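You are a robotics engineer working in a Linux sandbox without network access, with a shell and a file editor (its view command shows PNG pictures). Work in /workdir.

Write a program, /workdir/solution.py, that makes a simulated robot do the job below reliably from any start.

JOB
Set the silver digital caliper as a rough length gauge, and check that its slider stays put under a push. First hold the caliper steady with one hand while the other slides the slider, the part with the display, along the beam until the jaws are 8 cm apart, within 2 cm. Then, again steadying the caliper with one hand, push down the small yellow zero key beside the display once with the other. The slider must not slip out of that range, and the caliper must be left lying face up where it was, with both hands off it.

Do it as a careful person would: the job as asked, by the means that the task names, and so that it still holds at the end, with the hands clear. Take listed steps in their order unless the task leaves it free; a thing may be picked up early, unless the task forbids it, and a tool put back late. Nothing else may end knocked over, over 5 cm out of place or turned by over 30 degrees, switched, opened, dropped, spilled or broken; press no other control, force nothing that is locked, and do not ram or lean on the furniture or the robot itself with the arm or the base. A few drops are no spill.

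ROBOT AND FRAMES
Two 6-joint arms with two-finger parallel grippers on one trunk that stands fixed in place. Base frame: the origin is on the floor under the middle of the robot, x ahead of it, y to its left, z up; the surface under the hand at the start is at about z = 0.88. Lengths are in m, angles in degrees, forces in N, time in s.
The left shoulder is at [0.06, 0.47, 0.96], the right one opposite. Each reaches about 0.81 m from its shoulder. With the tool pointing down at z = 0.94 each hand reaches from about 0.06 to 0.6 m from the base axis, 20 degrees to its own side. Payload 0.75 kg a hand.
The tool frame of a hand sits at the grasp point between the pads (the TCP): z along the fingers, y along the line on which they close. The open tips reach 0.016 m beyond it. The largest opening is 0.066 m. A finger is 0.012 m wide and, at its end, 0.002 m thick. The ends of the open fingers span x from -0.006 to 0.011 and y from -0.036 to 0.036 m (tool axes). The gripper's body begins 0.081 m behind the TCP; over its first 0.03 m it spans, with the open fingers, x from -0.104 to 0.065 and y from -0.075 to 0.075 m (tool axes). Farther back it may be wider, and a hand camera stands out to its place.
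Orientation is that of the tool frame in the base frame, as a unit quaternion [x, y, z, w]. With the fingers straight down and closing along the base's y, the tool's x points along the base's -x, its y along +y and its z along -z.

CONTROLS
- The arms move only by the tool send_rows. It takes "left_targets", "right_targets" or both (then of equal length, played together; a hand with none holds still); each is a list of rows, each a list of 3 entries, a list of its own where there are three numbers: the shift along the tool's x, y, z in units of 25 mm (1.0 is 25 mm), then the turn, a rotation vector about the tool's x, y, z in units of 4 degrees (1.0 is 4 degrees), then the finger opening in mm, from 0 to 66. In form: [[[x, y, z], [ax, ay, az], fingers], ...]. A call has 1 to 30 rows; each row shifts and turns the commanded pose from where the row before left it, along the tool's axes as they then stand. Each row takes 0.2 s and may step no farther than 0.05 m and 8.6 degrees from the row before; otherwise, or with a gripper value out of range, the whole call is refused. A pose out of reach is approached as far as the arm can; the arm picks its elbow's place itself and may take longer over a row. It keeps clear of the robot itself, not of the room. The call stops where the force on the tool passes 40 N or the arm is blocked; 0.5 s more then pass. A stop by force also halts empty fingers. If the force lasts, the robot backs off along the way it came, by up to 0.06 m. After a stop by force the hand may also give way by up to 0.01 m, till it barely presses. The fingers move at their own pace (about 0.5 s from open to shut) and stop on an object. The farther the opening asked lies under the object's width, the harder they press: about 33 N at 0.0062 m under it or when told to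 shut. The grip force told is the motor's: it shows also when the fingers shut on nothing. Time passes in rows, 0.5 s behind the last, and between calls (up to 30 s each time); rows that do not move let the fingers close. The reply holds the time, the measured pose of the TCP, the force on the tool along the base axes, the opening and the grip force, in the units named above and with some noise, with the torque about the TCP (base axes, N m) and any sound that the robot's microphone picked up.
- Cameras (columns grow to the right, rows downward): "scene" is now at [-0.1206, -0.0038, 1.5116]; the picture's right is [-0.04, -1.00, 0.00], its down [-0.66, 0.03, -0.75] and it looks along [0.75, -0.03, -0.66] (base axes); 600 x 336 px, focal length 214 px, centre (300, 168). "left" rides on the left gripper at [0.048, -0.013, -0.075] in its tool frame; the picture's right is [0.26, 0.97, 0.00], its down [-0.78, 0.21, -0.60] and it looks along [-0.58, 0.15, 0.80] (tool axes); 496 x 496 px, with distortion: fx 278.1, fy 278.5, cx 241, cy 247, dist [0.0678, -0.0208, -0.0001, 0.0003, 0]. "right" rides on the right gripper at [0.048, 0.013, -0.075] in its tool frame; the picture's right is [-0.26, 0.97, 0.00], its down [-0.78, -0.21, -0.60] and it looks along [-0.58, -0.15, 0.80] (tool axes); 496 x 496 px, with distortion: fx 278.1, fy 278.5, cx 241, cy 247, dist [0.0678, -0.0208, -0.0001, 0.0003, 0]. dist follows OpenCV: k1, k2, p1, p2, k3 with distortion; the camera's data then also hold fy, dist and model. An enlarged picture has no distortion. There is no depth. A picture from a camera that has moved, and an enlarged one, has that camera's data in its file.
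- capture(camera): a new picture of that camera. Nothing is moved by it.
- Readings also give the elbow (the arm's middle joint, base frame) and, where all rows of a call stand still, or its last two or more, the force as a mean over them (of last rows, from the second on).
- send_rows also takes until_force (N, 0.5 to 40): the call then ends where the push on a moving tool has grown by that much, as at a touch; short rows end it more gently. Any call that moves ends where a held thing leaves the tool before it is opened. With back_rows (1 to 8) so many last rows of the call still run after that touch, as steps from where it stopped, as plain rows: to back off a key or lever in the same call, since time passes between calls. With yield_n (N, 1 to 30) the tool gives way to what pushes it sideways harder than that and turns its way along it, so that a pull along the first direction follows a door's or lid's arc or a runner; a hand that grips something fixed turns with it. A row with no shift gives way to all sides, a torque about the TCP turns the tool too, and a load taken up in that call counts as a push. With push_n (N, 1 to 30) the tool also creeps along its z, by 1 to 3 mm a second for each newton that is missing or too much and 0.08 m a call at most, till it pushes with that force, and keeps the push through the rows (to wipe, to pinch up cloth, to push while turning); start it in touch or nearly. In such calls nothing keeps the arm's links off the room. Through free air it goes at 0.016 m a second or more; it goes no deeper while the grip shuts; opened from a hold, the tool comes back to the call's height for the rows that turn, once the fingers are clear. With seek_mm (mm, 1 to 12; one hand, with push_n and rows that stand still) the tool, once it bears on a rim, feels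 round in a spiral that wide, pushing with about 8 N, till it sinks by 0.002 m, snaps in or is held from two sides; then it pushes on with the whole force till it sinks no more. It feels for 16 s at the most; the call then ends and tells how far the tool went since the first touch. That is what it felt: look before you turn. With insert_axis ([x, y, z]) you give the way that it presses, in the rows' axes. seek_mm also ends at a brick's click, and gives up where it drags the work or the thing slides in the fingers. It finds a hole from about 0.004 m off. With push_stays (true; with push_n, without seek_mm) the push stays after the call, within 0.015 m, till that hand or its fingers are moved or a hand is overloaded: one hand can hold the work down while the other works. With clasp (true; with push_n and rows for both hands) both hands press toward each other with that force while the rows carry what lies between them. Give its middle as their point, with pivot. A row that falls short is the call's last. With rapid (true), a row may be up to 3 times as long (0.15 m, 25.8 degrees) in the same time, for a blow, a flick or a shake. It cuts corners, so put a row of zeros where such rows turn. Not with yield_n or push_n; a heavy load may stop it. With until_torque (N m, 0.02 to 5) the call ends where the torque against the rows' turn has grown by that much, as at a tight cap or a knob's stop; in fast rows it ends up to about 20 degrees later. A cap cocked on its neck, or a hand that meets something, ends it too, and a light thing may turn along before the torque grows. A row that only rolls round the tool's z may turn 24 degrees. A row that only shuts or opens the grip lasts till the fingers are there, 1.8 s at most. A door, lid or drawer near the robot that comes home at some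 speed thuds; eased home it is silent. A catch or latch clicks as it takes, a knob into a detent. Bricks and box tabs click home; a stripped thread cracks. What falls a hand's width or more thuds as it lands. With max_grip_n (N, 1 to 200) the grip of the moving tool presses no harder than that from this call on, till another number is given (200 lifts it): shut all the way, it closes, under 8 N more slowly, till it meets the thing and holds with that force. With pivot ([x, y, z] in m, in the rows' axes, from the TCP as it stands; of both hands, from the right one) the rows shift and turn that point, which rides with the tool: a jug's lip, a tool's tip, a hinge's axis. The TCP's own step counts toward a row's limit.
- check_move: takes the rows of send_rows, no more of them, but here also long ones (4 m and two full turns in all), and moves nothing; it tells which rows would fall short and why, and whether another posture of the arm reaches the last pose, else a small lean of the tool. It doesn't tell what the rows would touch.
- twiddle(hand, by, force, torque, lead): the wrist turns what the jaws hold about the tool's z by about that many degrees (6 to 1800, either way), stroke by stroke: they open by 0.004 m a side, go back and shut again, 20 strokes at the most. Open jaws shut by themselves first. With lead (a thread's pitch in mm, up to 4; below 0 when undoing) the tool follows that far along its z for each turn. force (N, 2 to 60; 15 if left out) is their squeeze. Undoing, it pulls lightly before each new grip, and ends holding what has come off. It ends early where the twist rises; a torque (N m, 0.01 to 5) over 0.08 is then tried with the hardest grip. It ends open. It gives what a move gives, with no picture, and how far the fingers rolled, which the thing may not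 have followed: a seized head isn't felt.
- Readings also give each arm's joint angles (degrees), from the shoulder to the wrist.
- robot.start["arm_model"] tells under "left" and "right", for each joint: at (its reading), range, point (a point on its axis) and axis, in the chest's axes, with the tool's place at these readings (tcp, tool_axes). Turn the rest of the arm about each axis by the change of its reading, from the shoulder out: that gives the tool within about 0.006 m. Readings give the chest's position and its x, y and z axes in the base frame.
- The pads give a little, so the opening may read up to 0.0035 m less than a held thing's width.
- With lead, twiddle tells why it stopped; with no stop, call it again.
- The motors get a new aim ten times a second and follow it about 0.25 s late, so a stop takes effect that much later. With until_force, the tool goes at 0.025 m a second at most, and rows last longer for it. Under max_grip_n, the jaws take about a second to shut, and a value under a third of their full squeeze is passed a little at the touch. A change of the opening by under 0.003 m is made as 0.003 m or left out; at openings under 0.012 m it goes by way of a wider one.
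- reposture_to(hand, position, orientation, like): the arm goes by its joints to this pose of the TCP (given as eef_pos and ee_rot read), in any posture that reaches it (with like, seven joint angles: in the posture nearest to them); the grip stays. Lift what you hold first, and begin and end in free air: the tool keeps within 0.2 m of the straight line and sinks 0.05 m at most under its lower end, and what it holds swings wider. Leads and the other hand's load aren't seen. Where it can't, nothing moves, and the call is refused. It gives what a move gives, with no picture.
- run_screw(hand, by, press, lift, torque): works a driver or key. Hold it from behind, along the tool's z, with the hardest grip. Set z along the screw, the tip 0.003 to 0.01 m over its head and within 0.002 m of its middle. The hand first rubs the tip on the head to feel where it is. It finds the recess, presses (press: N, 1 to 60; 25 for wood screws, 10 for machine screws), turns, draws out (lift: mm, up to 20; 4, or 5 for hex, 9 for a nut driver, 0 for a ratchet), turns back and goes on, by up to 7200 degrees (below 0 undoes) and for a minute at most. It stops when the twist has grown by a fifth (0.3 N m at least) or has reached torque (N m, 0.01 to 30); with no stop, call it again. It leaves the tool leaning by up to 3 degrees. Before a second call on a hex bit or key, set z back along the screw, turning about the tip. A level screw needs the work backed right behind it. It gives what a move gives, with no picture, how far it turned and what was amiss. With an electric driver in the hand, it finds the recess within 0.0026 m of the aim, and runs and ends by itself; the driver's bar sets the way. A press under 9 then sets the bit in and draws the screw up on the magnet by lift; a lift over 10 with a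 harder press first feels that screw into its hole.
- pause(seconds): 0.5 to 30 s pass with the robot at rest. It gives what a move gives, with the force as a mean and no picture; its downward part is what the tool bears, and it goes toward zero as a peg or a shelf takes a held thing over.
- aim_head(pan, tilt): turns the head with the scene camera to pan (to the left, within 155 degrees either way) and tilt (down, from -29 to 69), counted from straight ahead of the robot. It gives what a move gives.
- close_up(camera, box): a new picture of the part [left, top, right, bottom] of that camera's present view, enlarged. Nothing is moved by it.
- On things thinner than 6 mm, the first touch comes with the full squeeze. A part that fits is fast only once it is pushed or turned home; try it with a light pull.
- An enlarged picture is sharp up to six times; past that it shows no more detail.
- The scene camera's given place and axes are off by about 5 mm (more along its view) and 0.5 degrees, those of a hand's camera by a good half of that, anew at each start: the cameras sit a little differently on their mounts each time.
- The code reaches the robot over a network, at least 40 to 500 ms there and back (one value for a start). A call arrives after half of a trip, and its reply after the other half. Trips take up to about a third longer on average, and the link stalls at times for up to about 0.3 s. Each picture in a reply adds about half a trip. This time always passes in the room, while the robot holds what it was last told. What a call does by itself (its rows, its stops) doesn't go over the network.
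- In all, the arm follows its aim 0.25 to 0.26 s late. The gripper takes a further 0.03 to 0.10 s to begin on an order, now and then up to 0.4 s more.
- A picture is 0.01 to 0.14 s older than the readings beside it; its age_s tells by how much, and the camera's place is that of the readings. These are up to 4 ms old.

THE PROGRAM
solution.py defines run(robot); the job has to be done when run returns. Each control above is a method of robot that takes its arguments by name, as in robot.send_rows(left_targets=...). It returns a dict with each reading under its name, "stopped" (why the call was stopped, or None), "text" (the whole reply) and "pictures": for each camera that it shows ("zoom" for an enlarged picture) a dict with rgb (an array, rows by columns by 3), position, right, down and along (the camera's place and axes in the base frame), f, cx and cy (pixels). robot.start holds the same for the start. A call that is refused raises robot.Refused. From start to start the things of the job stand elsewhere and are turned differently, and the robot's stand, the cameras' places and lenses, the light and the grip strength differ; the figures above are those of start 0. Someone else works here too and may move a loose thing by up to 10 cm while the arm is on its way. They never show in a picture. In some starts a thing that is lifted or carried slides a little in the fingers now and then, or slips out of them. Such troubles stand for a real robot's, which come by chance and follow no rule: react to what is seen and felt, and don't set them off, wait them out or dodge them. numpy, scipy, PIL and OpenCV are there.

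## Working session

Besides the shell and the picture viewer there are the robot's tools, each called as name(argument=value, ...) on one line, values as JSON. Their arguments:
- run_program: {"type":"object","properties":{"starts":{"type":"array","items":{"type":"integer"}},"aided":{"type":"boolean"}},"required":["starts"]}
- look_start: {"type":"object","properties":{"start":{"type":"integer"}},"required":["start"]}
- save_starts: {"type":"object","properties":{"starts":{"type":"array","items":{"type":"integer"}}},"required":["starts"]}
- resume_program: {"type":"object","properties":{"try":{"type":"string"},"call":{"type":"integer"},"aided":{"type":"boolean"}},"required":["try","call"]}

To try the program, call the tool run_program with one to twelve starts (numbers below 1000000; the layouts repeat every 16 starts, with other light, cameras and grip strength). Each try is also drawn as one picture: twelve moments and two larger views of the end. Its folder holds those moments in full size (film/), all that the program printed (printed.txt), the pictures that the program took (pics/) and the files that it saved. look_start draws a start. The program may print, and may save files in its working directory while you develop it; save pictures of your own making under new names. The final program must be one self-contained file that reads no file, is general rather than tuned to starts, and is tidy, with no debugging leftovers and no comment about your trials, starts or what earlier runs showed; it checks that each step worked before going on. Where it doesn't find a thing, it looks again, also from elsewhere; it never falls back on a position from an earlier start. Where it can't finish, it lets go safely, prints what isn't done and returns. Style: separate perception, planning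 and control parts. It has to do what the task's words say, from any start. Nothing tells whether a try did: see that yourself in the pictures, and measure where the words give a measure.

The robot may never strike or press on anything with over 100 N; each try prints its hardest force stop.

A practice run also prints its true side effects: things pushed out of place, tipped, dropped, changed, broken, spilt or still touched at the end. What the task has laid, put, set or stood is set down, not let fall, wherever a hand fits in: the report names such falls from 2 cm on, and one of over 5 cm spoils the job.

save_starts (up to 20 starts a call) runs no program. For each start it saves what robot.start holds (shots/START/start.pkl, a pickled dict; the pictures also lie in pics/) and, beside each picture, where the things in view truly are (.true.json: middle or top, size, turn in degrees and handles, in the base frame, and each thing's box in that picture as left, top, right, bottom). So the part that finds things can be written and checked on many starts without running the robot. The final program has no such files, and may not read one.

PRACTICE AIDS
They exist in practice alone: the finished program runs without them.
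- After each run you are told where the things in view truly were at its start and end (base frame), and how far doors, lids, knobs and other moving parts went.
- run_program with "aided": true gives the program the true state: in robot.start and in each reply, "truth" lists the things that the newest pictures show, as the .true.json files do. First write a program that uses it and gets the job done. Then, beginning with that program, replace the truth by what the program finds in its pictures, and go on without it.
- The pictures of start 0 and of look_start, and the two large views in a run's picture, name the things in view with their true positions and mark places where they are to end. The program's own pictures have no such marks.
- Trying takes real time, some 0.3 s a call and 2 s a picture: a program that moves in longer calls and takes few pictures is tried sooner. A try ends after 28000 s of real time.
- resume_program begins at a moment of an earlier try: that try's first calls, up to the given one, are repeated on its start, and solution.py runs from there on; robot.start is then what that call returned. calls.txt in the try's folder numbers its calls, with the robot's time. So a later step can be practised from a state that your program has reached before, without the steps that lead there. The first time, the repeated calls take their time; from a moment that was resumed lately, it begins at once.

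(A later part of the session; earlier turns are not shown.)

run_program(starts=[48000,48001,48002,48003,48004,48005,48006,48007])

```text
start 48000: the program ran to its end; ended at 118 s after 68 calls; force stops 0; side effects: none; picture: runs/035_start48000/film.png
truly, at the start (base frame, m): digital caliper middle [0.429, 0.016, 0.884], turned -91.0 degrees; caliper slider middle [0.441, 0.093, 0.889], slid to -0.0 (shut 0.0, open 0.15); steel block middle [0.595, 0.21, 0.89], turned -90.0 degrees; aluminium block middle [0.59, 0.295, 0.895], turned -90.0 degrees
truly, at the end (base frame, m): digital caliper middle [0.429, 0.017, 0.885], turned -92.0 degrees; caliper slider middle [0.439, 0.014, 0.888], slid to 0.0792 (shut 0.0, open 0.15); caliper zero key middle [0.43, 0.012, 0.896], slid to -0.0 (shut 0.0, open 0.001); aluminium block middle [0.59, 0.295, 0.895], turned -90.0 degrees; caliper power key middle [0.43, 0.032, 0.896], slid to -0.0 (shut 0.0, open 0.001); steel block middle [0.595, 0.21, 0.89], turned -90.0 degrees; vise knob middle [0.62, 0.41, 0.913], turned to -0.0 degrees (shut 0.0, open 360.0); caliper lock screw middle [0.46, 0.022, 0.885], turned to 0.0 degrees (shut 0.0, open 180.0); flange nut middle [0.639, -0.25, 0.89], turned 77.0 degrees
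truly, parts that move: caliper slider slides from 0 (shut) to 150 (open) mm: -0 at the start, -0 to 79.2 on the way, 79.2 at the end; vise knob turns from 0 (shut) to 360 (open) degrees: -0 at the start, -0 to -0 on the way, -0 at the end; caliper zero key slides from 0 (shut) to 1 (open) mm: -0 at the start, -0 to 1 on the way, -0 at the end; caliper power key slides from 0 (shut) to 1 (open) mm: -0 at the start, -0 to -0 on the way, -0 at the end; short bolt's clamp plate slides from 0 (shut) to 66 (open) mm: 11 at the start, 11 to 11 on the way, 11 at the end; grinder switch turns from -12 (shut) to 12 (open) degrees: -12 at the start, -12 to -12 on the way, -12 at the end; pink grinding wheel turns from 0 (shut) to 360 (open) degrees: -0 at the start, -0 to -0 on the way, -0 at the end; caliper lock screw turns from 0 (shut) to 180 (open) degrees: 0 at the start, 0 to 0 on the way, 0 at the end
Done: the zero key has clicked once, and the gap stays 79 mm.

start 48001: the program ran to its end; ended at 133 s after 68 calls; force stops 0; side effects: none; picture: runs/035_start48001/film.png
truly, at the start (base frame, m): digital caliper middle [0.367, -0.063, 0.884], turned -95.0 degrees; caliper slider middle [0.384, 0.012, 0.889], slid to -0.0 (shut 0.0, open 0.15); caliper zero key middle [0.375, 0.01, 0.896], slid to -0.0 (shut 0.0, open 0.001); caliper power key middle [0.377, 0.03, 0.897], slid to -0.0 (shut 0.0, open 0.001); steel block middle [0.595, 0.16, 0.89], turned -90.0 degrees; aluminium block middle [0.59, 0.245, 0.895], turned -90.0 degrees
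truly, at the end (base frame, m): digital caliper middle [0.367, -0.064, 0.885], turned -96.0 degrees; caliper slider middle [0.377, -0.069, 0.888], slid to 0.0811 (shut 0.0, open 0.15); caliper zero key middle [0.368, -0.071, 0.896], slid to -0.0 (shut 0.0, open 0.001); caliper power key middle [0.37, -0.051, 0.896], slid to -0.0 (shut 0.0, open 0.001); caliper lock screw middle [0.399, -0.063, 0.885], turned to 0.0 degrees (shut 0.0, open 180.0); aluminium block middle [0.59, 0.245, 0.895], turned -90.0 degrees; vise knob middle [0.62, 0.36, 0.913], turned to -0.0 degrees (shut 0.0, open 360.0); steel block middle [0.595, 0.16, 0.89], turned -90.0 degrees; flange nut middle [0.639, -0.3, 0.89], turned 77.0 degrees; short clamp bolt middle [0.642, -0.284, 0.891], turned 77.0 degrees
truly, parts that move: caliper slider slides from 0 (shut) to 150 (open) mm: -0 at the start, -0 to 81.1 on the way, 81.1 at the end; caliper zero key slides from 0 (shut) to 1 (open) mm: -0 at the start, -0 to 1 on the way, -0 at the end; caliper power key slides from 0 (shut) to 1 (open) mm: -0 at the start, -0 to -0 on the way, -0 at the end; vise knob turns from 0 (shut) to 360 (open) degrees: -0 at the start, -0 to -0 on the way, -0 at the end; vise jaw slides from -40 (shut) to 44 (open) mm: -0 at the start, -0 to -0 on the way, -0 at the end; short bolt's clamp plate slides from 0 (shut) to 66 (open) mm: 11 at the start, 11 to 11 on the way, 11 at the end; grinder switch turns from -12 (shut) to 12 (open) degrees: -12 at the start, -12 to -12 on the way, -12 at the end; pink grinding wheel turns from 0 (shut) to 360 (open) degrees: -0 at the start, -0 to -0 on the way, -0 at the end
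Done: the zero key has clicked once, and the gap stays 81 mm.

start 48002: the program ran to its end; ended at 130 s after 68 calls; force stops 0; side effects: none; picture: runs/035_start48002/film.png
truly, at the start (base frame, m): digital caliper middle [0.417, 0.014, 0.884], turned -138.0 degrees; caliper slider middle [0.481, 0.058, 0.889], slid to -0.0 (shut 0.0, open 0.15); caliper power key middle [0.488, 0.076, 0.897], slid to -0.0 (shut 0.0, open 0.001); steel block middle [0.595, 0.26, 0.89], turned -90.0 degrees; aluminium block middle [0.59, 0.345, 0.895], turned -90.0 degrees; grinder switch middle [0.686, 0.075, 0.905], turned to -12.0 degrees (shut -12.0, open 12.0); short clamp bolt middle [0.642, -0.184, 0.891], turned 77.0 degrees; flange nut middle [0.639, -0.2, 0.89], turned 77.0 degrees
truly, at the end (base frame, m): digital caliper middle [0.417, 0.016, 0.885], turned -139.0 degrees; caliper slider middle [0.419, 0.004, 0.888], slid to 0.0835 (shut 0.0, open 0.15); caliper zero key middle [0.411, 0.009, 0.896], slid to -0.0 (shut 0.0, open 0.001); aluminium block middle [0.59, 0.345, 0.895], turned -90.0 degrees; caliper power key middle [0.426, 0.022, 0.896], slid to -0.0 (shut 0.0, open 0.001); steel block middle [0.595, 0.26, 0.89], turned -90.0 degrees; caliper lock screw middle [0.439, -0.006, 0.885], turned to 0.0 degrees (shut 0.0, open 180.0); vise knob middle [0.62, 0.459, 0.913], turned to -0.0 degrees (shut 0.0, open 360.0)
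truly, parts that move: caliper slider slides from 0 (shut) to 150 (open) mm: -0 at the start, -0 to 83.5 on the way, 83.5 at the end; caliper power key slides from 0 (shut) to 1 (open) mm: -0 at the start, -0 to -0 on the way, -0 at the end; grinder switch turns from -12 (shut) to 12 (open) degrees: -12 at the start, -12 to -12 on the way, -12 at the end; vise knob turns from 0 (shut) to 360 (open) degrees: -0 at the start, -0 to -0 on the way, -0 at the end; caliper zero key slides from 0 (shut) to 1 (open) mm: -0 at the start, -0 to 1 on the way, -0 at the end; caliper lock screw turns from 0 (shut) to 180 (open) degrees: 0 at the start, 0 to 0 on the way, 0 at the end; short bolt's clamp plate slides from 0 (shut) to 66 (open) mm: 11 at the start, 11 to 11 on the way, 11 at the end; pink grinding wheel turns from 0 (shut) to 360 (open) degrees: -0 at the start, -0 to -0 on the way, -0 at the end
Done: the zero key has clicked once, and the gap stays 83 mm.

start 48003: the program ran to its end; ended at 106 s after 68 calls; force stops 0; side effects: none; picture: runs/035_start48003/film.png
truly, at the start (base frame, m): digital caliper middle [0.391, -0.106, 0.884], turned -22.0 degrees; caliper slider middle [0.323, -0.068, 0.889], slid to -0.0 (shut 0.0, open 0.15); caliper zero key middle [0.323, -0.078, 0.896], slid to -0.0 (shut 0.0, open 0.001); caliper power key middle [0.304, -0.07, 0.897], slid to -0.0 (shut 0.0, open 0.001); caliper lock screw middle [0.323, -0.046, 0.886], turned to 0.0 degrees (shut 0.0, open 180.0); steel block middle [0.595, 0.16, 0.89], turned -90.0 degrees; aluminium block middle [0.59, 0.245, 0.895], turned -90.0 degrees
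truly, at the end (base frame, m): digital caliper middle [0.391, -0.106, 0.885], turned -22.0 degrees; caliper slider middle [0.401, -0.098, 0.888], slid to 0.0834 (shut 0.0, open 0.15); caliper zero key middle [0.4, -0.108, 0.896], slid to -0.0 (shut 0.0, open 0.001); caliper power key middle [0.381, -0.101, 0.896], slid to -0.0 (shut 0.0, open 0.001); caliper lock screw middle [0.401, -0.076, 0.885], turned to 0.0 degrees (shut 0.0, open 180.0); aluminium block middle [0.59, 0.245, 0.895], turned -90.0 degrees; vise knob middle [0.62, 0.359, 0.913], turned to -0.0 degrees (shut 0.0, open 360.0); steel block middle [0.595, 0.16, 0.89], turned -90.0 degrees; flange nut middle [0.639, -0.3, 0.89], turned 77.0 degrees; short clamp bolt middle [0.642, -0.284, 0.891], turned 77.0 degrees
truly, parts that move: caliper slider slides from 0 (shut) to 150 (open) mm: -0 at the start, -0 to 83.4 on the way, 83.4 at the end; caliper zero key slides from 0 (shut) to 1 (open) mm: -0 at the start, -0 to 1 on the way, -0 at the end; caliper power key slides from 0 (shut) to 1 (open) mm: -0 at the start, -0 to -0 on the way, -0 at the end; caliper lock screw turns from 0 (shut) to 180 (open) degrees: 0 at the start, 0 to 0 on the way, 0 at the end; vise knob turns from 0 (shut) to 360 (open) degrees: -0 at the start, -0 to -0 on the way, -0 at the end; vise jaw slides from -40 (shut) to 44 (open) mm: -0 at the start, -0 to -0 on the way, -0 at the end; short bolt's clamp plate slides from 0 (shut) to 66 (open) mm: 11 at the start, 11 to 11 on the way, 11 at the end; grinder switch turns from -12 (shut) to 12 (open) degrees: -12 at the start, -12 to -12 on the way, -12 at the end
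Done: the zero key has clicked once, and the gap stays 84 mm.

start 48004: the program ran to its end; ended at 134 s after 70 calls; force stops 0; side effects: none; picture: runs/035_start48004/film.png
truly, at the start (base frame, m): digital caliper middle [0.408, 0.042, 0.884], turned -107.0 degrees; caliper slider middle [0.44, 0.113, 0.889], slid to -0.0 (shut 0.0, open 0.15); steel block middle [0.595, 0.26, 0.89], turned -90.0 degrees; aluminium block middle [0.59, 0.345, 0.895], turned -90.0 degrees; short clamp bolt middle [0.642, -0.184, 0.891], turned 77.0 degrees; flange nut middle [0.639, -0.2, 0.89], turned 77.0 degrees
truly, at the end (base frame, m): digital caliper middle [0.416, 0.04, 0.885], turned -110.0 degrees; caliper slider middle [0.424, 0.033, 0.888], slid to 0.0799 (shut 0.0, open 0.15); caliper zero key middle [0.415, 0.034, 0.896], slid to -0.0 (shut 0.0, open 0.001); caliper power key middle [0.422, 0.052, 0.896], slid to -0.0 (shut 0.0, open 0.001); aluminium block middle [0.59, 0.345, 0.895], turned -90.0 degrees; steel block middle [0.595, 0.26, 0.89], turned -90.0 degrees; caliper lock screw middle [0.447, 0.034, 0.885], turned to 0.0 degrees (shut 0.0, open 180.0); vise knob middle [0.62, 0.459, 0.913], turned to -0.0 degrees (shut 0.0, open 360.0)
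truly, parts that move: caliper slider slides from 0 (shut) to 150 (open) mm: -0 at the start, -0 to 80 on the way, 79.9 at the end; vise knob turns from 0 (shut) to 360 (open) degrees: -0 at the start, -0 to -0 on the way, -0 at the end; caliper zero key slides from 0 (shut) to 1 (open) mm: -0 at the start, -0 to 1 on the way, -0 at the end; caliper power key slides from 0 (shut) to 1 (open) mm: -0 at the start, -0 to -0 on the way, -0 at the end; short bolt's clamp plate slides from 0 (shut) to 66 (open) mm: 11 at the start, 11 to 11 on the way, 11 at the end; grinder switch turns from -12 (shut) to 12 (open) degrees: -12 at the start, -12 to -12 on the way, -12 at the end; pink grinding wheel turns from 0 (shut) to 360 (open) degrees: -0 at the start, -0 to -0 on the way, -0 at the end; caliper lock screw turns from 0 (shut) to 180 (open) degrees: 0 at the start, 0 to 0 on the way, 0 at the end
Done: the zero key has clicked once, and the gap stays 80 mm.

start 48005: the program ran to its end; ended at 108 s after 68 calls; force stops 0; side effects: none; picture: runs/035_start48005/film.png
truly, at the start (base frame, m): digital caliper middle [0.363, -0.08, 0.884], turned -63.0 degrees; caliper slider middle [0.337, -0.007, 0.889], slid to -0.0 (shut 0.0, open 0.15); caliper zero key middle [0.33, -0.014, 0.896], slid to -0.0 (shut 0.0, open 0.001); caliper power key middle [0.321, 0.004, 0.897], slid to -0.0 (shut 0.0, open 0.001); caliper lock screw middle [0.352, 0.01, 0.886], turned to 0.0 degrees (shut 0.0, open 180.0); flange nut middle [0.589, -0.2, 0.89], turned 77.0 degrees; short clamp bolt middle [0.592, -0.184, 0.891], turned 77.0 degrees; short bolt's clamp plate middle [0.61, -0.168, 0.892], slid to 0.011 (shut 0.0, open 0.066); steel block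 middle [0.545, 0.26, 0.89], turned -90.0 degrees; grinder switch middle [0.636, 0.075, 0.905], turned to -12.0 degrees (shut -12.0, open 12.0); aluminium block middle [0.54, 0.345, 0.895], turned -90.0 degrees
truly, at the end (base frame, m): digital caliper middle [0.363, -0.08, 0.885], turned -63.0 degrees; caliper slider middle [0.374, -0.079, 0.888], slid to 0.0817 (shut 0.0, open 0.15); caliper zero key middle [0.368, -0.086, 0.896], slid to -0.0 (shut 0.0, open 0.001); caliper power key middle [0.358, -0.068, 0.896], slid to -0.0 (shut 0.0, open 0.001); aluminium block middle [0.54, 0.345, 0.895], turned -90.0 degrees; caliper lock screw middle [0.389, -0.063, 0.885], turned to 0.0 degrees (shut 0.0, open 180.0); steel block middle [0.545, 0.26, 0.89], turned -90.0 degrees; vise knob middle [0.57, 0.46, 0.913], turned to -0.0 degrees (shut 0.0, open 360.0); flange nut middle [0.589, -0.2, 0.89], turned 77.0 degrees; short clamp bolt middle [0.592, -0.184, 0.891], turned 77.0 degrees; front handwheel grip middle [0.554, -0.558, 0.934], turned to 0.0 degrees (shut 0.0, open 360.0); brass block middle [0.63, 0.355, 0.892], turned -90.0 degrees; short bolt's clamp plate middle [0.61, -0.168, 0.892], slid to 0.011 (shut 0.0, open 0.066)
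truly, parts that move: caliper slider slides from 0 (shut) to 150 (open) mm: -0 at the start, -0 to 81.7 on the way, 81.7 at the end; caliper zero key slides from 0 (shut) to 1 (open) mm: -0 at the start, -0 to 1 on the way, -0 at the end; caliper power key slides from 0 (shut) to 1 (open) mm: -0 at the start, -0 to -0 on the way, -0 at the end; caliper lock screw turns from 0 (shut) to 180 (open) degrees: 0 at the start, 0 to 0 on the way, 0 at the end; short bolt's clamp plate slides from 0 (shut) to 66 (open) mm: 11 at the start, 11 to 11 on the way, 11 at the end; grinder switch turns from -12 (shut) to 12 (open) degrees: -12 at the start, -12 to -12 on the way, -12 at the end; vise knob turns from 0 (shut) to 360 (open) degrees: -0 at the start, -0 to -0 on the way, -0 at the end; front handwheel grip turns from 0 (shut) to 360 (open) degrees: 0 at the start, 0 to 0 on the way, 0 at the end
Done: the zero key has clicked once, and the gap stays 81 mm.

start 48006: the program ran to its end; ended at 118 s after 69 calls; force stops 0; side effects: none; picture: runs/035_start48006/film.png
truly, at the start (base frame, m): digital caliper middle [0.408, -0.088, 0.884], turned -45.0 degrees; caliper slider middle [0.361, -0.026, 0.889], slid to -0.0 (shut 0.0, open 0.15); caliper zero key middle [0.356, -0.035, 0.896], slid to -0.0 (shut 0.0, open 0.001); caliper power key middle [0.342, -0.021, 0.897], slid to -0.0 (shut 0.0, open 0.001); caliper lock screw middle [0.369, -0.006, 0.886], turned to 0.0 degrees (shut 0.0, open 180.0); steel block middle [0.595, 0.16, 0.89], turned -90.0 degrees; aluminium block middle [0.59, 0.245, 0.895], turned -90.0 degrees; short clamp bolt middle [0.642, -0.284, 0.891], turned 77.0 degrees; flange nut middle [0.639, -0.3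, 0.89], turned 77.0 degrees; short bolt's clamp plate middle [0.66, -0.268, 0.892], slid to 0.011 (shut 0.0, open 0.066)
truly, at the end (base frame, m): digital caliper middle [0.408, -0.088, 0.885], turned -45.0 degrees; caliper slider middle [0.416, -0.081, 0.888], slid to 0.0776 (shut 0.0, open 0.15); caliper zero key middle [0.412, -0.089, 0.896], slid to -0.0 (shut 0.0, open 0.001); caliper power key middle [0.398, -0.075, 0.896], slid to -0.0 (shut 0.0, open 0.001); caliper lock screw middle [0.425, -0.06, 0.885], turned to 0.0 degrees (shut 0.0, open 180.0); aluminium block middle [0.59, 0.245, 0.895], turned -90.0 degrees; vise knob middle [0.62, 0.36, 0.913], turned to -0.0 degrees (shut 0.0, open 360.0); steel block middle [0.595, 0.16, 0.89], turned -90.0 degrees; flange nut middle [0.639, -0.3, 0.89], turned 77.0 degrees; short clamp bolt middle [0.642, -0.284, 0.891], turned 77.0 degrees
truly, parts that move: caliper slider slides from 0 (shut) to 150 (open) mm: -0 at the start, -0 to 77.6 on the way, 77.6 at the end; caliper zero key slides from 0 (shut) to 1 (open) mm: -0 at the start, -0 to 1 on the way, -0 at the end; caliper power key slides from 0 (shut) to 1 (open) mm: -0 at the start, -0 to -0 on the way, -0 at the end; caliper lock screw turns from 0 (shut) to 180 (open) degrees: 0 at the start, 0 to 0 on the way, 0 at the end; short bolt's clamp plate slides from 0 (shut) to 66 (open) mm: 11 at the start, 11 to 11 on the way, 11 at the end; vise knob turns from 0 (shut) to 360 (open) degrees: -0 at the start, -0 to -0 on the way, -0 at the end; vise jaw slides from -40 (shut) to 44 (open) mm: -0 at the start, -0 to -0 on the way, -0 at the end; grinder switch turns from -12 (shut) to 12 (open) degrees: -12 at the start, -12 to -12 on the way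, -12 at the end
Done: the zero key has clicked once, and the gap stays 77 mm.

start 48007: the program ran to its end; ended at 120 s after 70 calls; force stops 0; side effects: none; picture: runs/035_start48007/film.png
truly, at the start (base frame, m): digital caliper middle [0.337, -0.088, 0.884], turned -117.0 degrees; caliper slider middle [0.382, -0.024, 0.889], slid to -0.0 (shut 0.0, open 0.15); caliper zero key middle [0.372, -0.022, 0.896], slid to -0.0 (shut 0.0, open 0.001); caliper power key middle [0.381, -0.005, 0.897], slid to -0.0 (shut 0.0, open 0.001); caliper lock screw middle [0.404, -0.026, 0.886], turned to 0.0 degrees (shut 0.0, open 180.0); flange nut middle [0.589, -0.25, 0.89], turned 77.0 degrees; short clamp bolt middle [0.592, -0.234, 0.891], turned 77.0 degrees; steel block middle [0.545, 0.21, 0.89], turned -90.0 degrees; short bolt's clamp plate middle [0.61, -0.218, 0.892], slid to 0.011 (shut 0.0, open 0.066); aluminium block middle [0.54, 0.295, 0.895], turned -90.0 degrees; grinder switch middle [0.636, 0.025, 0.905], turned to -12.0 degrees (shut -12.0, open 12.0); small plastic bag middle [0.656, -0.109, 0.883]; large brass washer middle [0.671, -0.156, 0.881], turned -90.0 degrees; small brass washer middle [0.672, -0.157, 0.883], turned -90.0 degrees
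truly, at the end (base frame, m): digital caliper middle [0.34, -0.088, 0.885], turned -118.0 degrees; caliper slider middle [0.348, -0.096, 0.888], slid to 0.0804 (shut 0.0, open 0.15); caliper zero key middle [0.338, -0.094, 0.896], slid to -0.0 (shut 0.0, open 0.001); caliper lock screw middle [0.37, -0.099, 0.885], turned to 0.0 degrees (shut 0.0, open 180.0); caliper power key middle [0.348, -0.077, 0.896], slid to -0.0 (shut 0.0, open 0.001); aluminium block middle [0.54, 0.295, 0.895], turned -90.0 degrees; steel block middle [0.545, 0.21, 0.89], turned -90.0 degrees; vise knob middle [0.57, 0.41, 0.913], turned to -0.0 degrees (shut 0.0, open 360.0); flange nut middle [0.589, -0.25, 0.89], turned 77.0 degrees; short clamp bolt middle [0.592, -0.234, 0.891], turned 77.0 degrees; short bolt's clamp plate middle [0.61, -0.218, 0.892], slid to 0.011 (shut 0.0, open 0.066); brass block middle [0.63, 0.305, 0.892], turned -90.0 degrees; vise jaw middle [0.57, 0.54, 0.913], slid to -0.0 (shut -0.04, open 0.044)
truly, parts that move: caliper slider slides from 0 (shut) to 150 (open) mm: -0 at the start, -0 to 80.4 on the way, 80.4 at the end; caliper zero key slides from 0 (shut) to 1 (open) mm: -0 at the start, -0 to 1 on the way, -0 at the end; caliper power key slides from 0 (shut) to 1 (open) mm: -0 at the start, -0 to -0 on the way, -0 at the end; caliper lock screw turns from 0 (shut) to 180 (open) degrees: 0 at the start, 0 to 0 on the way, 0 at the end; short bolt's clamp plate slides from 0 (shut) to 66 (open) mm: 11 at the start, 11 to 11 on the way, 11 at the end; grinder switch turns from -12 (shut) to 12 (open) degrees: -12 at the start, -12 to -12 on the way, -12 at the end; vise knob turns from 0 (shut) to 360 (open) degrees: -0 at the start, -0 to -0 on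 the way, -0 at the end; vise jaw slides from -40 (shut) to 44 (open) mm: -0 at the start, -0 to -0 on the way, -0 at the end
Done: the zero key has clicked once, and the gap stays 80 mm.
```

run_program(starts=[48008,48009,48010,48011,48012,48013,48014,48015])

```text
start 48008: the program ran to its end; ended at 131 s after 68 calls; force stops 0; side effects: none; picture: runs/036_start48008/film.png
truly, at the start (base frame, m): digital caliper middle [0.407, 0.002, 0.884], turned -79.0 degrees; caliper slider middle [0.403, 0.079, 0.889], slid to -0.0 (shut 0.0, open 0.15); caliper zero key middle [0.394, 0.074, 0.896], slid to -0.0 (shut 0.0, open 0.001); caliper power key middle [0.391, 0.094, 0.897], slid to -0.0 (shut 0.0, open 0.001); aluminium block middle [0.54, 0.245, 0.895], turned -90.0 degrees; steel block middle [0.545, 0.16, 0.89], turned -90.0 degrees; vise knob middle [0.57, 0.359, 0.913], turned to -0.0 degrees (shut 0.0, open 360.0); grinder switch middle [0.636, -0.025, 0.905], turned to -12.0 degrees (shut -12.0, open 12.0); brass block middle [0.63, 0.255, 0.892], turned -90.0 degrees; short clamp bolt middle [0.592, -0.284, 0.891], turned 77.0 degrees; short bolt's clamp plate middle [0.609, -0.269, 0.892], slid to 0.011 (shut 0.0, open 0.066); flange nut middle [0.589, -0.3, 0.89], turned 77.0 degrees; small plastic bag middle [0.656, -0.159, 0.883]
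truly, at the end (base frame, m): digital caliper middle [0.411, 0.001, 0.885], turned -80.0 degrees; caliper slider middle [0.422, -0.001, 0.888], slid to 0.0805 (shut 0.0, open 0.15); caliper zero key middle [0.414, -0.005, 0.896], slid to -0.0 (shut 0.0, open 0.001); aluminium block middle [0.54, 0.245, 0.895], turned -90.0 degrees; vise knob middle [0.57, 0.359, 0.913], turned to -0.0 degrees (shut 0.0, open 360.0); steel block middle [0.545, 0.16, 0.89], turned -90.0 degrees; flange nut middle [0.589, -0.3, 0.89], turned 77.0 degrees; caliper power key middle [0.41, 0.014, 0.896], slid to -0.0 (shut 0.0, open 0.001); short clamp bolt middle [0.592, -0.284, 0.891], turned 77.0 degrees; short bolt's clamp plate middle [0.609, -0.269, 0.892], slid to 0.011 (shut 0.0, open 0.066); caliper lock screw middle [0.441, 0.011, 0.885], turned to 0.0 degrees (shut 0.0, open 180.0); drill vise middle [0.57, 0.49, 0.903], turned -90.0 degrees; brass block middle [0.63, 0.255, 0.892], turned -90.0 degrees
truly, parts that move: caliper slider slides from 0 (shut) to 150 (open) mm: -0 at the start, -0 to 80.5 on the way, 80.5 at the end; caliper zero key slides from 0 (shut) to 1 (open) mm: -0 at the start, -0 to 1 on the way, -0 at the end; caliper power key slides from 0 (shut) to 1 (open) mm: -0 at the start, -0 to -0 on the way, -0 at the end; vise knob turns from 0 (shut) to 360 (open) degrees: -0 at the start, -0 to -0 on the way, -0 at the end; grinder switch turns from -12 (shut) to 12 (open) degrees: -12 at the start, -12 to -12 on the way, -12 at the end; short bolt's clamp plate slides from 0 (shut) to 66 (open) mm: 11 at the start, 11 to 11 on the way, 11 at the end; vise jaw slides from -40 (shut) to 44 (open) mm: -0 at the start, -0 to -0 on the way, -0 at the end;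 pink grinding wheel turns from 0 (shut) to 360 (open) degrees: -0 at the start, -0 to -0 on the way, -0 at the end
Done: the zero key has clicked once, and the gap stays 80 mm.

start 48009: the program ran to its end; ended at 118 s after 68 calls; force stops 0; side effects: none; picture: runs/036_start48009/film.png
truly, at the start (base frame, m): digital caliper middle [0.359, -0.079, 0.884], turned -74.0 degrees; caliper slider middle [0.349, -0.002, 0.889], slid to -0.0 (shut 0.0, open 0.15); caliper zero key middle [0.341, -0.008, 0.896], slid to -0.0 (shut 0.0, open 0.001); caliper power key middle [0.335, 0.011, 0.897], slid to -0.0 (shut 0.0, open 0.001); caliper lock screw middle [0.366, 0.011, 0.886], turned to 0.0 degrees (shut 0.0, open 180.0); steel block middle [0.595, 0.26, 0.89], turned -90.0 degrees
truly, at the end (base frame, m): digital caliper middle [0.362, -0.082, 0.885], turned -75.0 degrees; caliper slider middle [0.372, -0.081, 0.888], slid to 0.0786 (shut 0.0, open 0.15); caliper zero key middle [0.364, -0.086, 0.896], slid to -0.0 (shut 0.0, open 0.001); caliper power key middle [0.359, -0.067, 0.896], slid to -0.0 (shut 0.0, open 0.001); caliper lock screw middle [0.39, -0.068, 0.885], turned to 0.0 degrees (shut 0.0, open 180.0); aluminium block middle [0.59, 0.345, 0.895], turned -90.0 degrees; steel block middle [0.595, 0.26, 0.89], turned -90.0 degrees; vise knob middle [0.62, 0.459, 0.913], turned to -0.0 degrees (shut 0.0, open 360.0)
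truly, parts that move: caliper slider slides from 0 (shut) to 150 (open) mm: -0 at the start, -0 to 78.6 on the way, 78.6 at the end; caliper zero key slides from 0 (shut) to 1 (open) mm: -0 at the start, -0 to 1 on the way, -0 at the end; caliper power key slides from 0 (shut) to 1 (open) mm: -0 at the start, -0 to -0 on the way, -0 at the end; caliper lock screw turns from 0 (shut) to 180 (open) degrees: 0 at the start, 0 to 0 on the way, 0 at the end; vise knob turns from 0 (shut) to 360 (open) degrees: -0 at the start, -0 to -0 on the way, -0 at the end; short bolt's clamp plate slides from 0 (shut) to 66 (open) mm: 11 at the start, 11 to 11 on the way, 11 at the end; long bolt's clamp plate slides from 0 (shut) to 76 (open) mm: 31.5 at the start, 31.5 to 31.5 on the way, 31.5 at the end; grinder switch turns from -12 (shut) to 12 (open) degrees: -12 at the start, -12 to -12 on the way, -12 at the end
Done: the zero key has clicked once, and the gap stays 78 mm.

start 48010: the program ran to its end; ended at 132 s after 68 calls; force stops 0; side effects: none; picture: runs/036_start48010/film.png
truly, at the start (base frame, m): digital caliper middle [0.415, -0.027, 0.884], turned -88.0 degrees; caliper slider middle [0.422, 0.051, 0.889], slid to -0.0 (shut 0.0, open 0.15); caliper zero key middle [0.413, 0.047, 0.896], slid to -0.0 (shut 0.0, open 0.001); caliper power key middle [0.412, 0.067, 0.897], slid to -0.0 (shut 0.0, open 0.001); steel block middle [0.595, 0.26, 0.89], turned -90.0 degrees; short clamp bolt middle [0.642, -0.184, 0.891], turned 77.0 degrees; flange nut middle [0.639, -0.2, 0.89], turned 77.0 degrees
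truly, at the end (base frame, m): digital caliper middle [0.415, -0.029, 0.885], turned -88.0 degrees; caliper slider middle [0.426, -0.034, 0.888], slid to 0.0825 (shut 0.0, open 0.15); caliper zero key middle [0.417, -0.037, 0.896], slid to -0.0 (shut 0.0, open 0.001); aluminium block middle [0.59, 0.345, 0.895], turned -90.0 degrees; caliper power key middle [0.416, -0.017, 0.896], slid to -0.0 (shut 0.0, open 0.001); steel block middle [0.595, 0.26, 0.89], turned -90.0 degrees; caliper lock screw middle [0.447, -0.025, 0.885], turned to 0.0 degrees (shut 0.0, open 180.0); vise knob middle [0.62, 0.459, 0.913], turned to -0.0 degrees (shut 0.0, open 360.0); flange nut middle [0.639, -0.2, 0.89], turned 77.0 degrees
truly, parts that move: caliper slider slides from 0 (shut) to 150 (open) mm: -0 at the start, -0 to 82.5 on the way, 82.5 at the end; caliper zero key slides from 0 (shut) to 1 (open) mm: -0 at the start, -0 to 1 on the way, -0 at the end; caliper power key slides from 0 (shut) to 1 (open) mm: -0 at the start, -0 to -0 on the way, -0 at the end; vise knob turns from 0 (shut) to 360 (open) degrees: -0 at the start, -0 to -0 on the way, -0 at the end; short bolt's clamp plate slides from 0 (shut) to 66 (open) mm: 11 at the start, 11 to 11 on the way, 11 at the end; grinder switch turns from -12 (shut) to 12 (open) degrees: -12 at the start, -12 to -12 on the way, -12 at the end; long bolt's clamp plate slides from 0 (shut) to 76 (open) mm: 31.5 at the start, 31.5 to 31.5 on the way, 31.5 at the end; pink grinding wheel turns from 0 (shut) to 360 (open) degrees: -0 at the start, -0 to -0 on the way, -0 at the end
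Done: the zero key has clicked once, and the gap stays 82 mm.

start 48011: the program ran to its end; ended at 128 s after 69 calls; force stops 0; side effects: none; picture: runs/036_start48011/film.png
truly, at the start (base frame, m): digital caliper middle [0.383, -0.128, 0.884], turned -65.0 degrees; caliper slider middle [0.36, -0.054, 0.889], slid to -0.0 (shut 0.0, open 0.15); caliper zero key middle [0.353, -0.06, 0.896], slid to -0.0 (shut 0.0, open 0.001); vise jaw middle [0.62, 0.49, 0.913], slid to -0.0 (shut -0.04, open 0.044); drill vise middle [0.62, 0.49, 0.903], turned -90.0 degrees; vise knob middle [0.62, 0.36, 0.913], turned to -0.0 degrees (shut 0.0, open 360.0); caliper power key middle [0.344, -0.042, 0.897], slid to -0.0 (shut 0.0, open 0.001); aluminium block middle [0.59, 0.245, 0.895], turned -90.0 degrees; flange nut middle [0.639, -0.3, 0.89], turned 77.0 degrees; short clamp bolt middle [0.642, -0.284, 0.891], turned 77.0 degrees; short bolt's clamp plate middle [0.66, -0.268, 0.892], slid to 0.011 (shut 0.0, open 0.066); brass block middle [0.68, 0.255, 0.892], turned -90.0 degrees; spur gear middle [0.74, 0.39, 0.886], turned -90.0 degrees; steel bush middle [0.73, 0.32, 0.895], turned -90.0 degrees; steel block middle [0.595, 0.16, 0.89], turned -90.0 degrees
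truly, at the end (base frame, m): digital caliper middle [0.383, -0.126, 0.885], turned -65.0 degrees; caliper slider middle [0.394, -0.124, 0.888], slid to 0.08 (shut 0.0, open 0.15); caliper zero key middle [0.387, -0.131, 0.896], slid to -0.0 (shut 0.0, open 0.001); caliper power key middle [0.378, -0.113, 0.896], slid to -0.0 (shut 0.0, open 0.001); caliper lock screw middle [0.409, -0.108, 0.885], turned to 0.0 degrees (shut 0.0, open 180.0); aluminium block middle [0.59, 0.245, 0.895], turned -90.0 degrees; vise knob middle [0.62, 0.36, 0.913], turned to -0.0 degrees (shut 0.0, open 360.0); steel block middle [0.595, 0.16, 0.89], turned -90.0 degrees; flange nut middle [0.639, -0.3, 0.89], turned 77.0 degrees; short clamp bolt middle [0.642, -0.284, 0.891], turned 77.0 degrees
truly, parts that move: caliper slider slides from 0 (shut) to 150 (open) mm: -0 at the start, -0 to 80 on the way, 80 at the end; caliper zero key slides from 0 (shut) to 1 (open) mm: -0 at the start, -0 to 1 on the way, -0 at the end; vise jaw slides from -40 (shut) to 44 (open) mm: -0 at the start, -0 to -0 on the way, -0 at the end; vise knob turns from 0 (shut) to 360 (open) degrees: -0 at the start, -0 to -0 on the way, -0 at the end; caliper power key slides from 0 (shut) to 1 (open) mm: -0 at the start, -0 to -0 on the way, -0 at the end; short bolt's clamp plate slides from 0 (shut) to 66 (open) mm: 11 at the start, 11 to 11 on the way, 11 at the end; caliper lock screw turns from 0 (shut) to 180 (open) degrees: 0 at the start, 0 to 0 on the way, 0 at the end; long bolt's clamp plate slides from 0 (shut) to 76 (open) mm: 31.5 at the start, 31.5 to 31.5 on the way, 31.5 at the end
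Done: the zero key has clicked once, and the gap stays 80 mm.

start 48012: the program ran to its end; ended at 118 s after 69 calls; force stops 0; side effects: none; picture: runs/036_start48012/film.png
truly, at the start (base frame, m): digital caliper middle [0.478, -0.069, 0.884], turned -100.0 degrees; caliper slider middle [0.502, 0.005, 0.889], slid to -0.0 (shut 0.0, open 0.15); flange nut middle [0.639, -0.2, 0.89], turned 77.0 degrees; short clamp bolt middle [0.642, -0.184, 0.891], turned 77.0 degrees; short bolt's clamp plate middle [0.66, -0.168, 0.892], slid to 0.011 (shut 0.0, open 0.066); steel block middle [0.595, 0.26, 0.89], turned -90.0 degrees
truly, at the end (base frame, m): digital caliper middle [0.478, -0.068, 0.885], turned -100.0 degrees; caliper slider middle [0.487, -0.074, 0.888], slid to 0.0811 (shut 0.0, open 0.15); caliper zero key middle [0.478, -0.075, 0.896], slid to -0.0 (shut 0.0, open 0.001); aluminium block middle [0.59, 0.345, 0.895], turned -90.0 degrees; caliper power key middle [0.481, -0.055, 0.896], slid to -0.0 (shut 0.0, open 0.001); steel block middle [0.595, 0.26, 0.89], turned -90.0 degrees; caliper lock screw middle [0.509, -0.07, 0.885], turned to 0.0 degrees (shut 0.0, open 180.0); vise knob middle [0.62, 0.46, 0.913], turned to -0.0 degrees (shut 0.0, open 360.0); nylon offcut middle [0.631, -0.258, 0.881], turned -65.0 degrees
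truly, parts that move: caliper slider slides from 0 (shut) to 150 (open) mm: -0 at the start, -0 to 81.1 on the way, 81.1 at the end; short bolt's clamp plate slides from 0 (shut) to 66 (open) mm: 11 at the start, 11 to 11 on the way, 11 at the end; vise knob turns from 0 (shut) to 360 (open) degrees: -0 at the start, -0 to -0 on the way, -0 at the end; caliper zero key slides from 0 (shut) to 1 (open) mm: -0 at the start, -0 to 1 on the way, -0 at the end; caliper power key slides from 0 (shut) to 1 (open) mm: -0 at the start, -0 to -0 on the way, -0 at the end; long bolt's clamp plate slides from 0 (shut) to 76 (open) mm: 31.5 at the start, 31.5 to 31.5 on the way, 31.5 at the end; pink grinding wheel turns from 0 (shut) to 360 (open) degrees: -0 at the start, -0 to -0 on the way, -0 at the end; grinder switch turns from -12 (shut) to 12 (open) degrees: -12 at the start, -12 to -12 on the way, -12 at the end
Done: the zero key has clicked once, and the gap stays 81 mm.

start 48013: the program ran to its end; ended at 121 s after 69 calls; force stops 0; side effects: none; picture: runs/036_start48013/film.png
truly, at the start (base frame, m): digital caliper middle [0.321, 0.047, 0.884], turned -159.0 degrees; caliper slider middle [0.397, 0.065, 0.889], slid to -0.0 (shut 0.0, open 0.15); caliper zero key middle [0.39, 0.073, 0.896], slid to -0.0 (shut 0.0, open 0.001); aluminium block middle [0.54, 0.245, 0.895], turned -90.0 degrees; steel block middle [0.545, 0.16, 0.89], turned -90.0 degrees; vise knob middle [0.57, 0.359, 0.913], turned to -0.0 degrees (shut 0.0, open 360.0); brass block middle [0.63, 0.255, 0.892], turned -90.0 degrees; grinder switch middle [0.636, -0.025, 0.905], turned to -12.0 degrees (shut -12.0, open 12.0); short clamp bolt middle [0.592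, -0.284, 0.891], turned 77.0 degrees; small plastic bag middle [0.656, -0.159, 0.883]; short bolt's clamp plate middle [0.609, -0.269, 0.892], slid to 0.011 (shut 0.0, open 0.066); flange nut middle [0.589, -0.3, 0.89], turned 77.0 degrees
truly, at the end (base frame, m): digital caliper middle [0.321, 0.046, 0.885], turned -159.0 degrees; caliper slider middle [0.322, 0.035, 0.888], slid to 0.0799 (shut 0.0, open 0.15); caliper zero key middle [0.316, 0.043, 0.896], slid to -0.0 (shut 0.0, open 0.001); caliper power key middle [0.335, 0.05, 0.896], slid to -0.0 (shut 0.0, open 0.001); aluminium block middle [0.54, 0.245, 0.895], turned -90.0 degrees; vise knob middle [0.57, 0.359, 0.913], turned to -0.0 degrees (shut 0.0, open 360.0); caliper lock screw middle [0.337, 0.019, 0.885], turned to 0.0 degrees (shut 0.0, open 180.0); flange nut middle [0.589, -0.3, 0.89], turned 77.0 degrees; steel block middle [0.545, 0.16, 0.89], turned -90.0 degrees; short clamp bolt middle [0.592, -0.284, 0.891], turned 77.0 degrees; vise jaw middle [0.57, 0.489, 0.913], slid to -0.0 (shut -0.04, open 0.044); short bolt's clamp plate middle [0.609, -0.269, 0.892], slid to 0.011 (shut 0.0, open 0.066); drill vise middle [0.57, 0.49, 0.903], turned -90.0 degrees; brass block middle [0.63, 0.255, 0.892], turned -90.0 degrees
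truly, parts that move: caliper slider slides from 0 (shut) to 150 (open) mm: -0 at the start, -0 to 79.9 on the way, 79.9 at the end; caliper zero key slides from 0 (shut) to 1 (open) mm: -0 at the start, -0 to 1 on the way, -0 at the end; vise knob turns from 0 (shut) to 360 (open) degrees: -0 at the start, -0 to -0 on the way, -0 at the end; grinder switch turns from -12 (shut) to 12 (open) degrees: -12 at the start, -12 to -12 on the way, -12 at the end; short bolt's clamp plate slides from 0 (shut) to 66 (open) mm: 11 at the start, 11 to 11 on the way, 11 at the end; vise jaw slides from -40 (shut) to 44 (open) mm: -0 at the start, -0 to -0 on the way, -0 at the end; caliper power key slides from 0 (shut) to 1 (open) mm: -0 at the start, -0 to -0 on the way, -0 at the end; caliper lock screw turns from 0 (shut) to 180 (open) degrees: 0 at the start, 0 to 0 on the way, 0 at the end
Done: the zero key has clicked once, and the gap stays 80 mm.

start 48014: the program ran to its end; ended at 134 s after 70 calls; force stops 0; side effects: none; picture: runs/036_start48014/film.png
truly, at the start (base frame, m): digital caliper middle [0.427, -0.07, 0.884], turned -124.0 degrees; caliper slider middle [0.479, -0.013, 0.889], slid to -0.0 (shut 0.0, open 0.15); caliper zero key middle [0.47, -0.01, 0.896], slid to -0.0 (shut 0.0, open 0.001); aluminium block middle [0.59, 0.095, 0.895], turned -90.0 degrees; steel block middle [0.595, 0.01, 0.89], turned -90.0 degrees; vise knob middle [0.62, 0.21, 0.913], turned to -0.0 degrees (shut 0.0, open 360.0); grinder switch middle [0.686, -0.175, 0.905], turned to -12.0 degrees (shut -12.0, open 12.0)
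truly, at the end (base frame, m): digital caliper middle [0.433, -0.072, 0.885], turned -126.0 degrees; caliper slider middle [0.439, -0.082, 0.888], slid to 0.0818 (shut 0.0, open 0.15); caliper zero key middle [0.429, -0.079, 0.896], slid to -0.0 (shut 0.0, open 0.001); caliper power key middle [0.441, -0.063, 0.896], slid to -0.0 (shut 0.0, open 0.001); caliper lock screw middle [0.46, -0.088, 0.885], turned to 0.0 degrees (shut 0.0, open 180.0); vise jaw middle [0.62, 0.34, 0.913], slid to -0.0 (shut -0.04, open 0.044); drill vise middle [0.62, 0.34, 0.903], turned -90.0 degrees; vise knob middle [0.62, 0.21, 0.913], turned to -0.0 degrees (shut 0.0, open 360.0)
truly, parts that move: caliper slider slides from 0 (shut) to 150 (open) mm: -0 at the start, -0 to 81.8 on the way, 81.8 at the end; caliper zero key slides from 0 (shut) to 1 (open) mm: -0 at the start, -0 to 1 on the way, -0 at the end; vise knob turns from 0 (shut) to 360 (open) degrees: -0 at the start, -0 to -0 on the way, -0 at the end; grinder switch turns from -12 (shut) to 12 (open) degrees: -12 at the start, -12 to -12 on the way, -12 at the end; vise jaw slides from -40 (shut) to 44 (open) mm: -0 at the start, -0 to -0 on the way, -0 at the end; caliper power key slides from 0 (shut) to 1 (open) mm: -0 at the start, -0 to -0 on the way, -0 at the end; short bolt's clamp plate slides from 0 (shut) to 66 (open) mm: 11 at the start, 11 to 11 on the way, 11 at the end; pink grinding wheel turns from 0 (shut) to 360 (open) degrees: -0 at the start, -0 to -0 on the way, -0 at the end
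Done: the zero key has clicked once, and the gap stays 82 mm.

start 48015: the program ran to its end; ended at 131 s after 70 calls; force stops 0; side effects: none; picture: runs/036_start48015/film.png
truly, at the start (base frame, m): digital caliper middle [0.356, 0.089, 0.884], turned -139.0 degrees; caliper slider middle [0.421, 0.131, 0.889], slid to -0.0 (shut 0.0, open 0.15); caliper zero key middle [0.413, 0.136, 0.896], slid to -0.0 (shut 0.0, open 0.001); aluminium block middle [0.59, 0.295, 0.895], turned -90.0 degrees; steel block middle [0.595, 0.21, 0.89], turned -90.0 degrees; vise knob middle [0.62, 0.41, 0.913], turned to -0.0 degrees (shut 0.0, open 360.0); front handwheel grip middle [0.604, -0.608, 0.934], turned to 0.0 degrees (shut 0.0, open 360.0); brass block middle [0.68, 0.305, 0.892], turned -90.0 degrees; front handwheel middle [0.647, -0.639, 0.946], turned to -0.1 degrees (shut 0.0, open 360.0)
truly, at the end (base frame, m): digital caliper middle [0.351, 0.093, 0.885], turned -139.0 degrees; caliper slider middle [0.354, 0.081, 0.888], slid to 0.0828 (shut 0.0, open 0.15); caliper zero key middle [0.346, 0.086, 0.896], slid to -0.0 (shut 0.0, open 0.001); caliper power key middle [0.361, 0.099, 0.896], slid to -0.0 (shut 0.0, open 0.001); caliper lock screw middle [0.373, 0.07, 0.885], turned to 0.0 degrees (shut 0.0, open 180.0); aluminium block middle [0.59, 0.295, 0.895], turned -90.0 degrees; steel block middle [0.595, 0.21, 0.89], turned -90.0 degrees; vise knob middle [0.62, 0.41, 0.913], turned to -0.0 degrees (shut 0.0, open 360.0); flange nut middle [0.639, -0.25, 0.89], turned 77.0 degrees
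truly, parts that move: caliper slider slides from 0 (shut) to 150 (open) mm: -0 at the start, -0 to 82.9 on the way, 82.8 at the end; caliper zero key slides from 0 (shut) to 1 (open) mm: -0 at the start, -0 to 1 on the way, -0 at the end; vise knob turns from 0 (shut) to 360 (open) degrees: -0 at the start, -0 to -0 on the way, -0 at the end; front handwheel grip turns from 0 (shut) to 360 (open) degrees: 0 at the start, 0 to 0 on the way, 0 at the end; front handwheel turns from 0 (shut) to 360 (open) degrees: -0.1 at the start, -0.1 to -0.1 on the way, -0.1 at the end; caliper power key slides from 0 (shut) to 1 (open) mm: -0 at the start, -0 to -0 on the way, -0 at the end; caliper lock screw turns from 0 (shut) to 180 (open) degrees: 0 at the start, 0 to 0 on the way, 0 at the end; vise jaw slides from -40 (shut) to 44 (open) mm: -0 at the start, -0 to -0 on the way, -0 at the end
Done: the zero key has clicked once, and the gap stays 83 mm.
```

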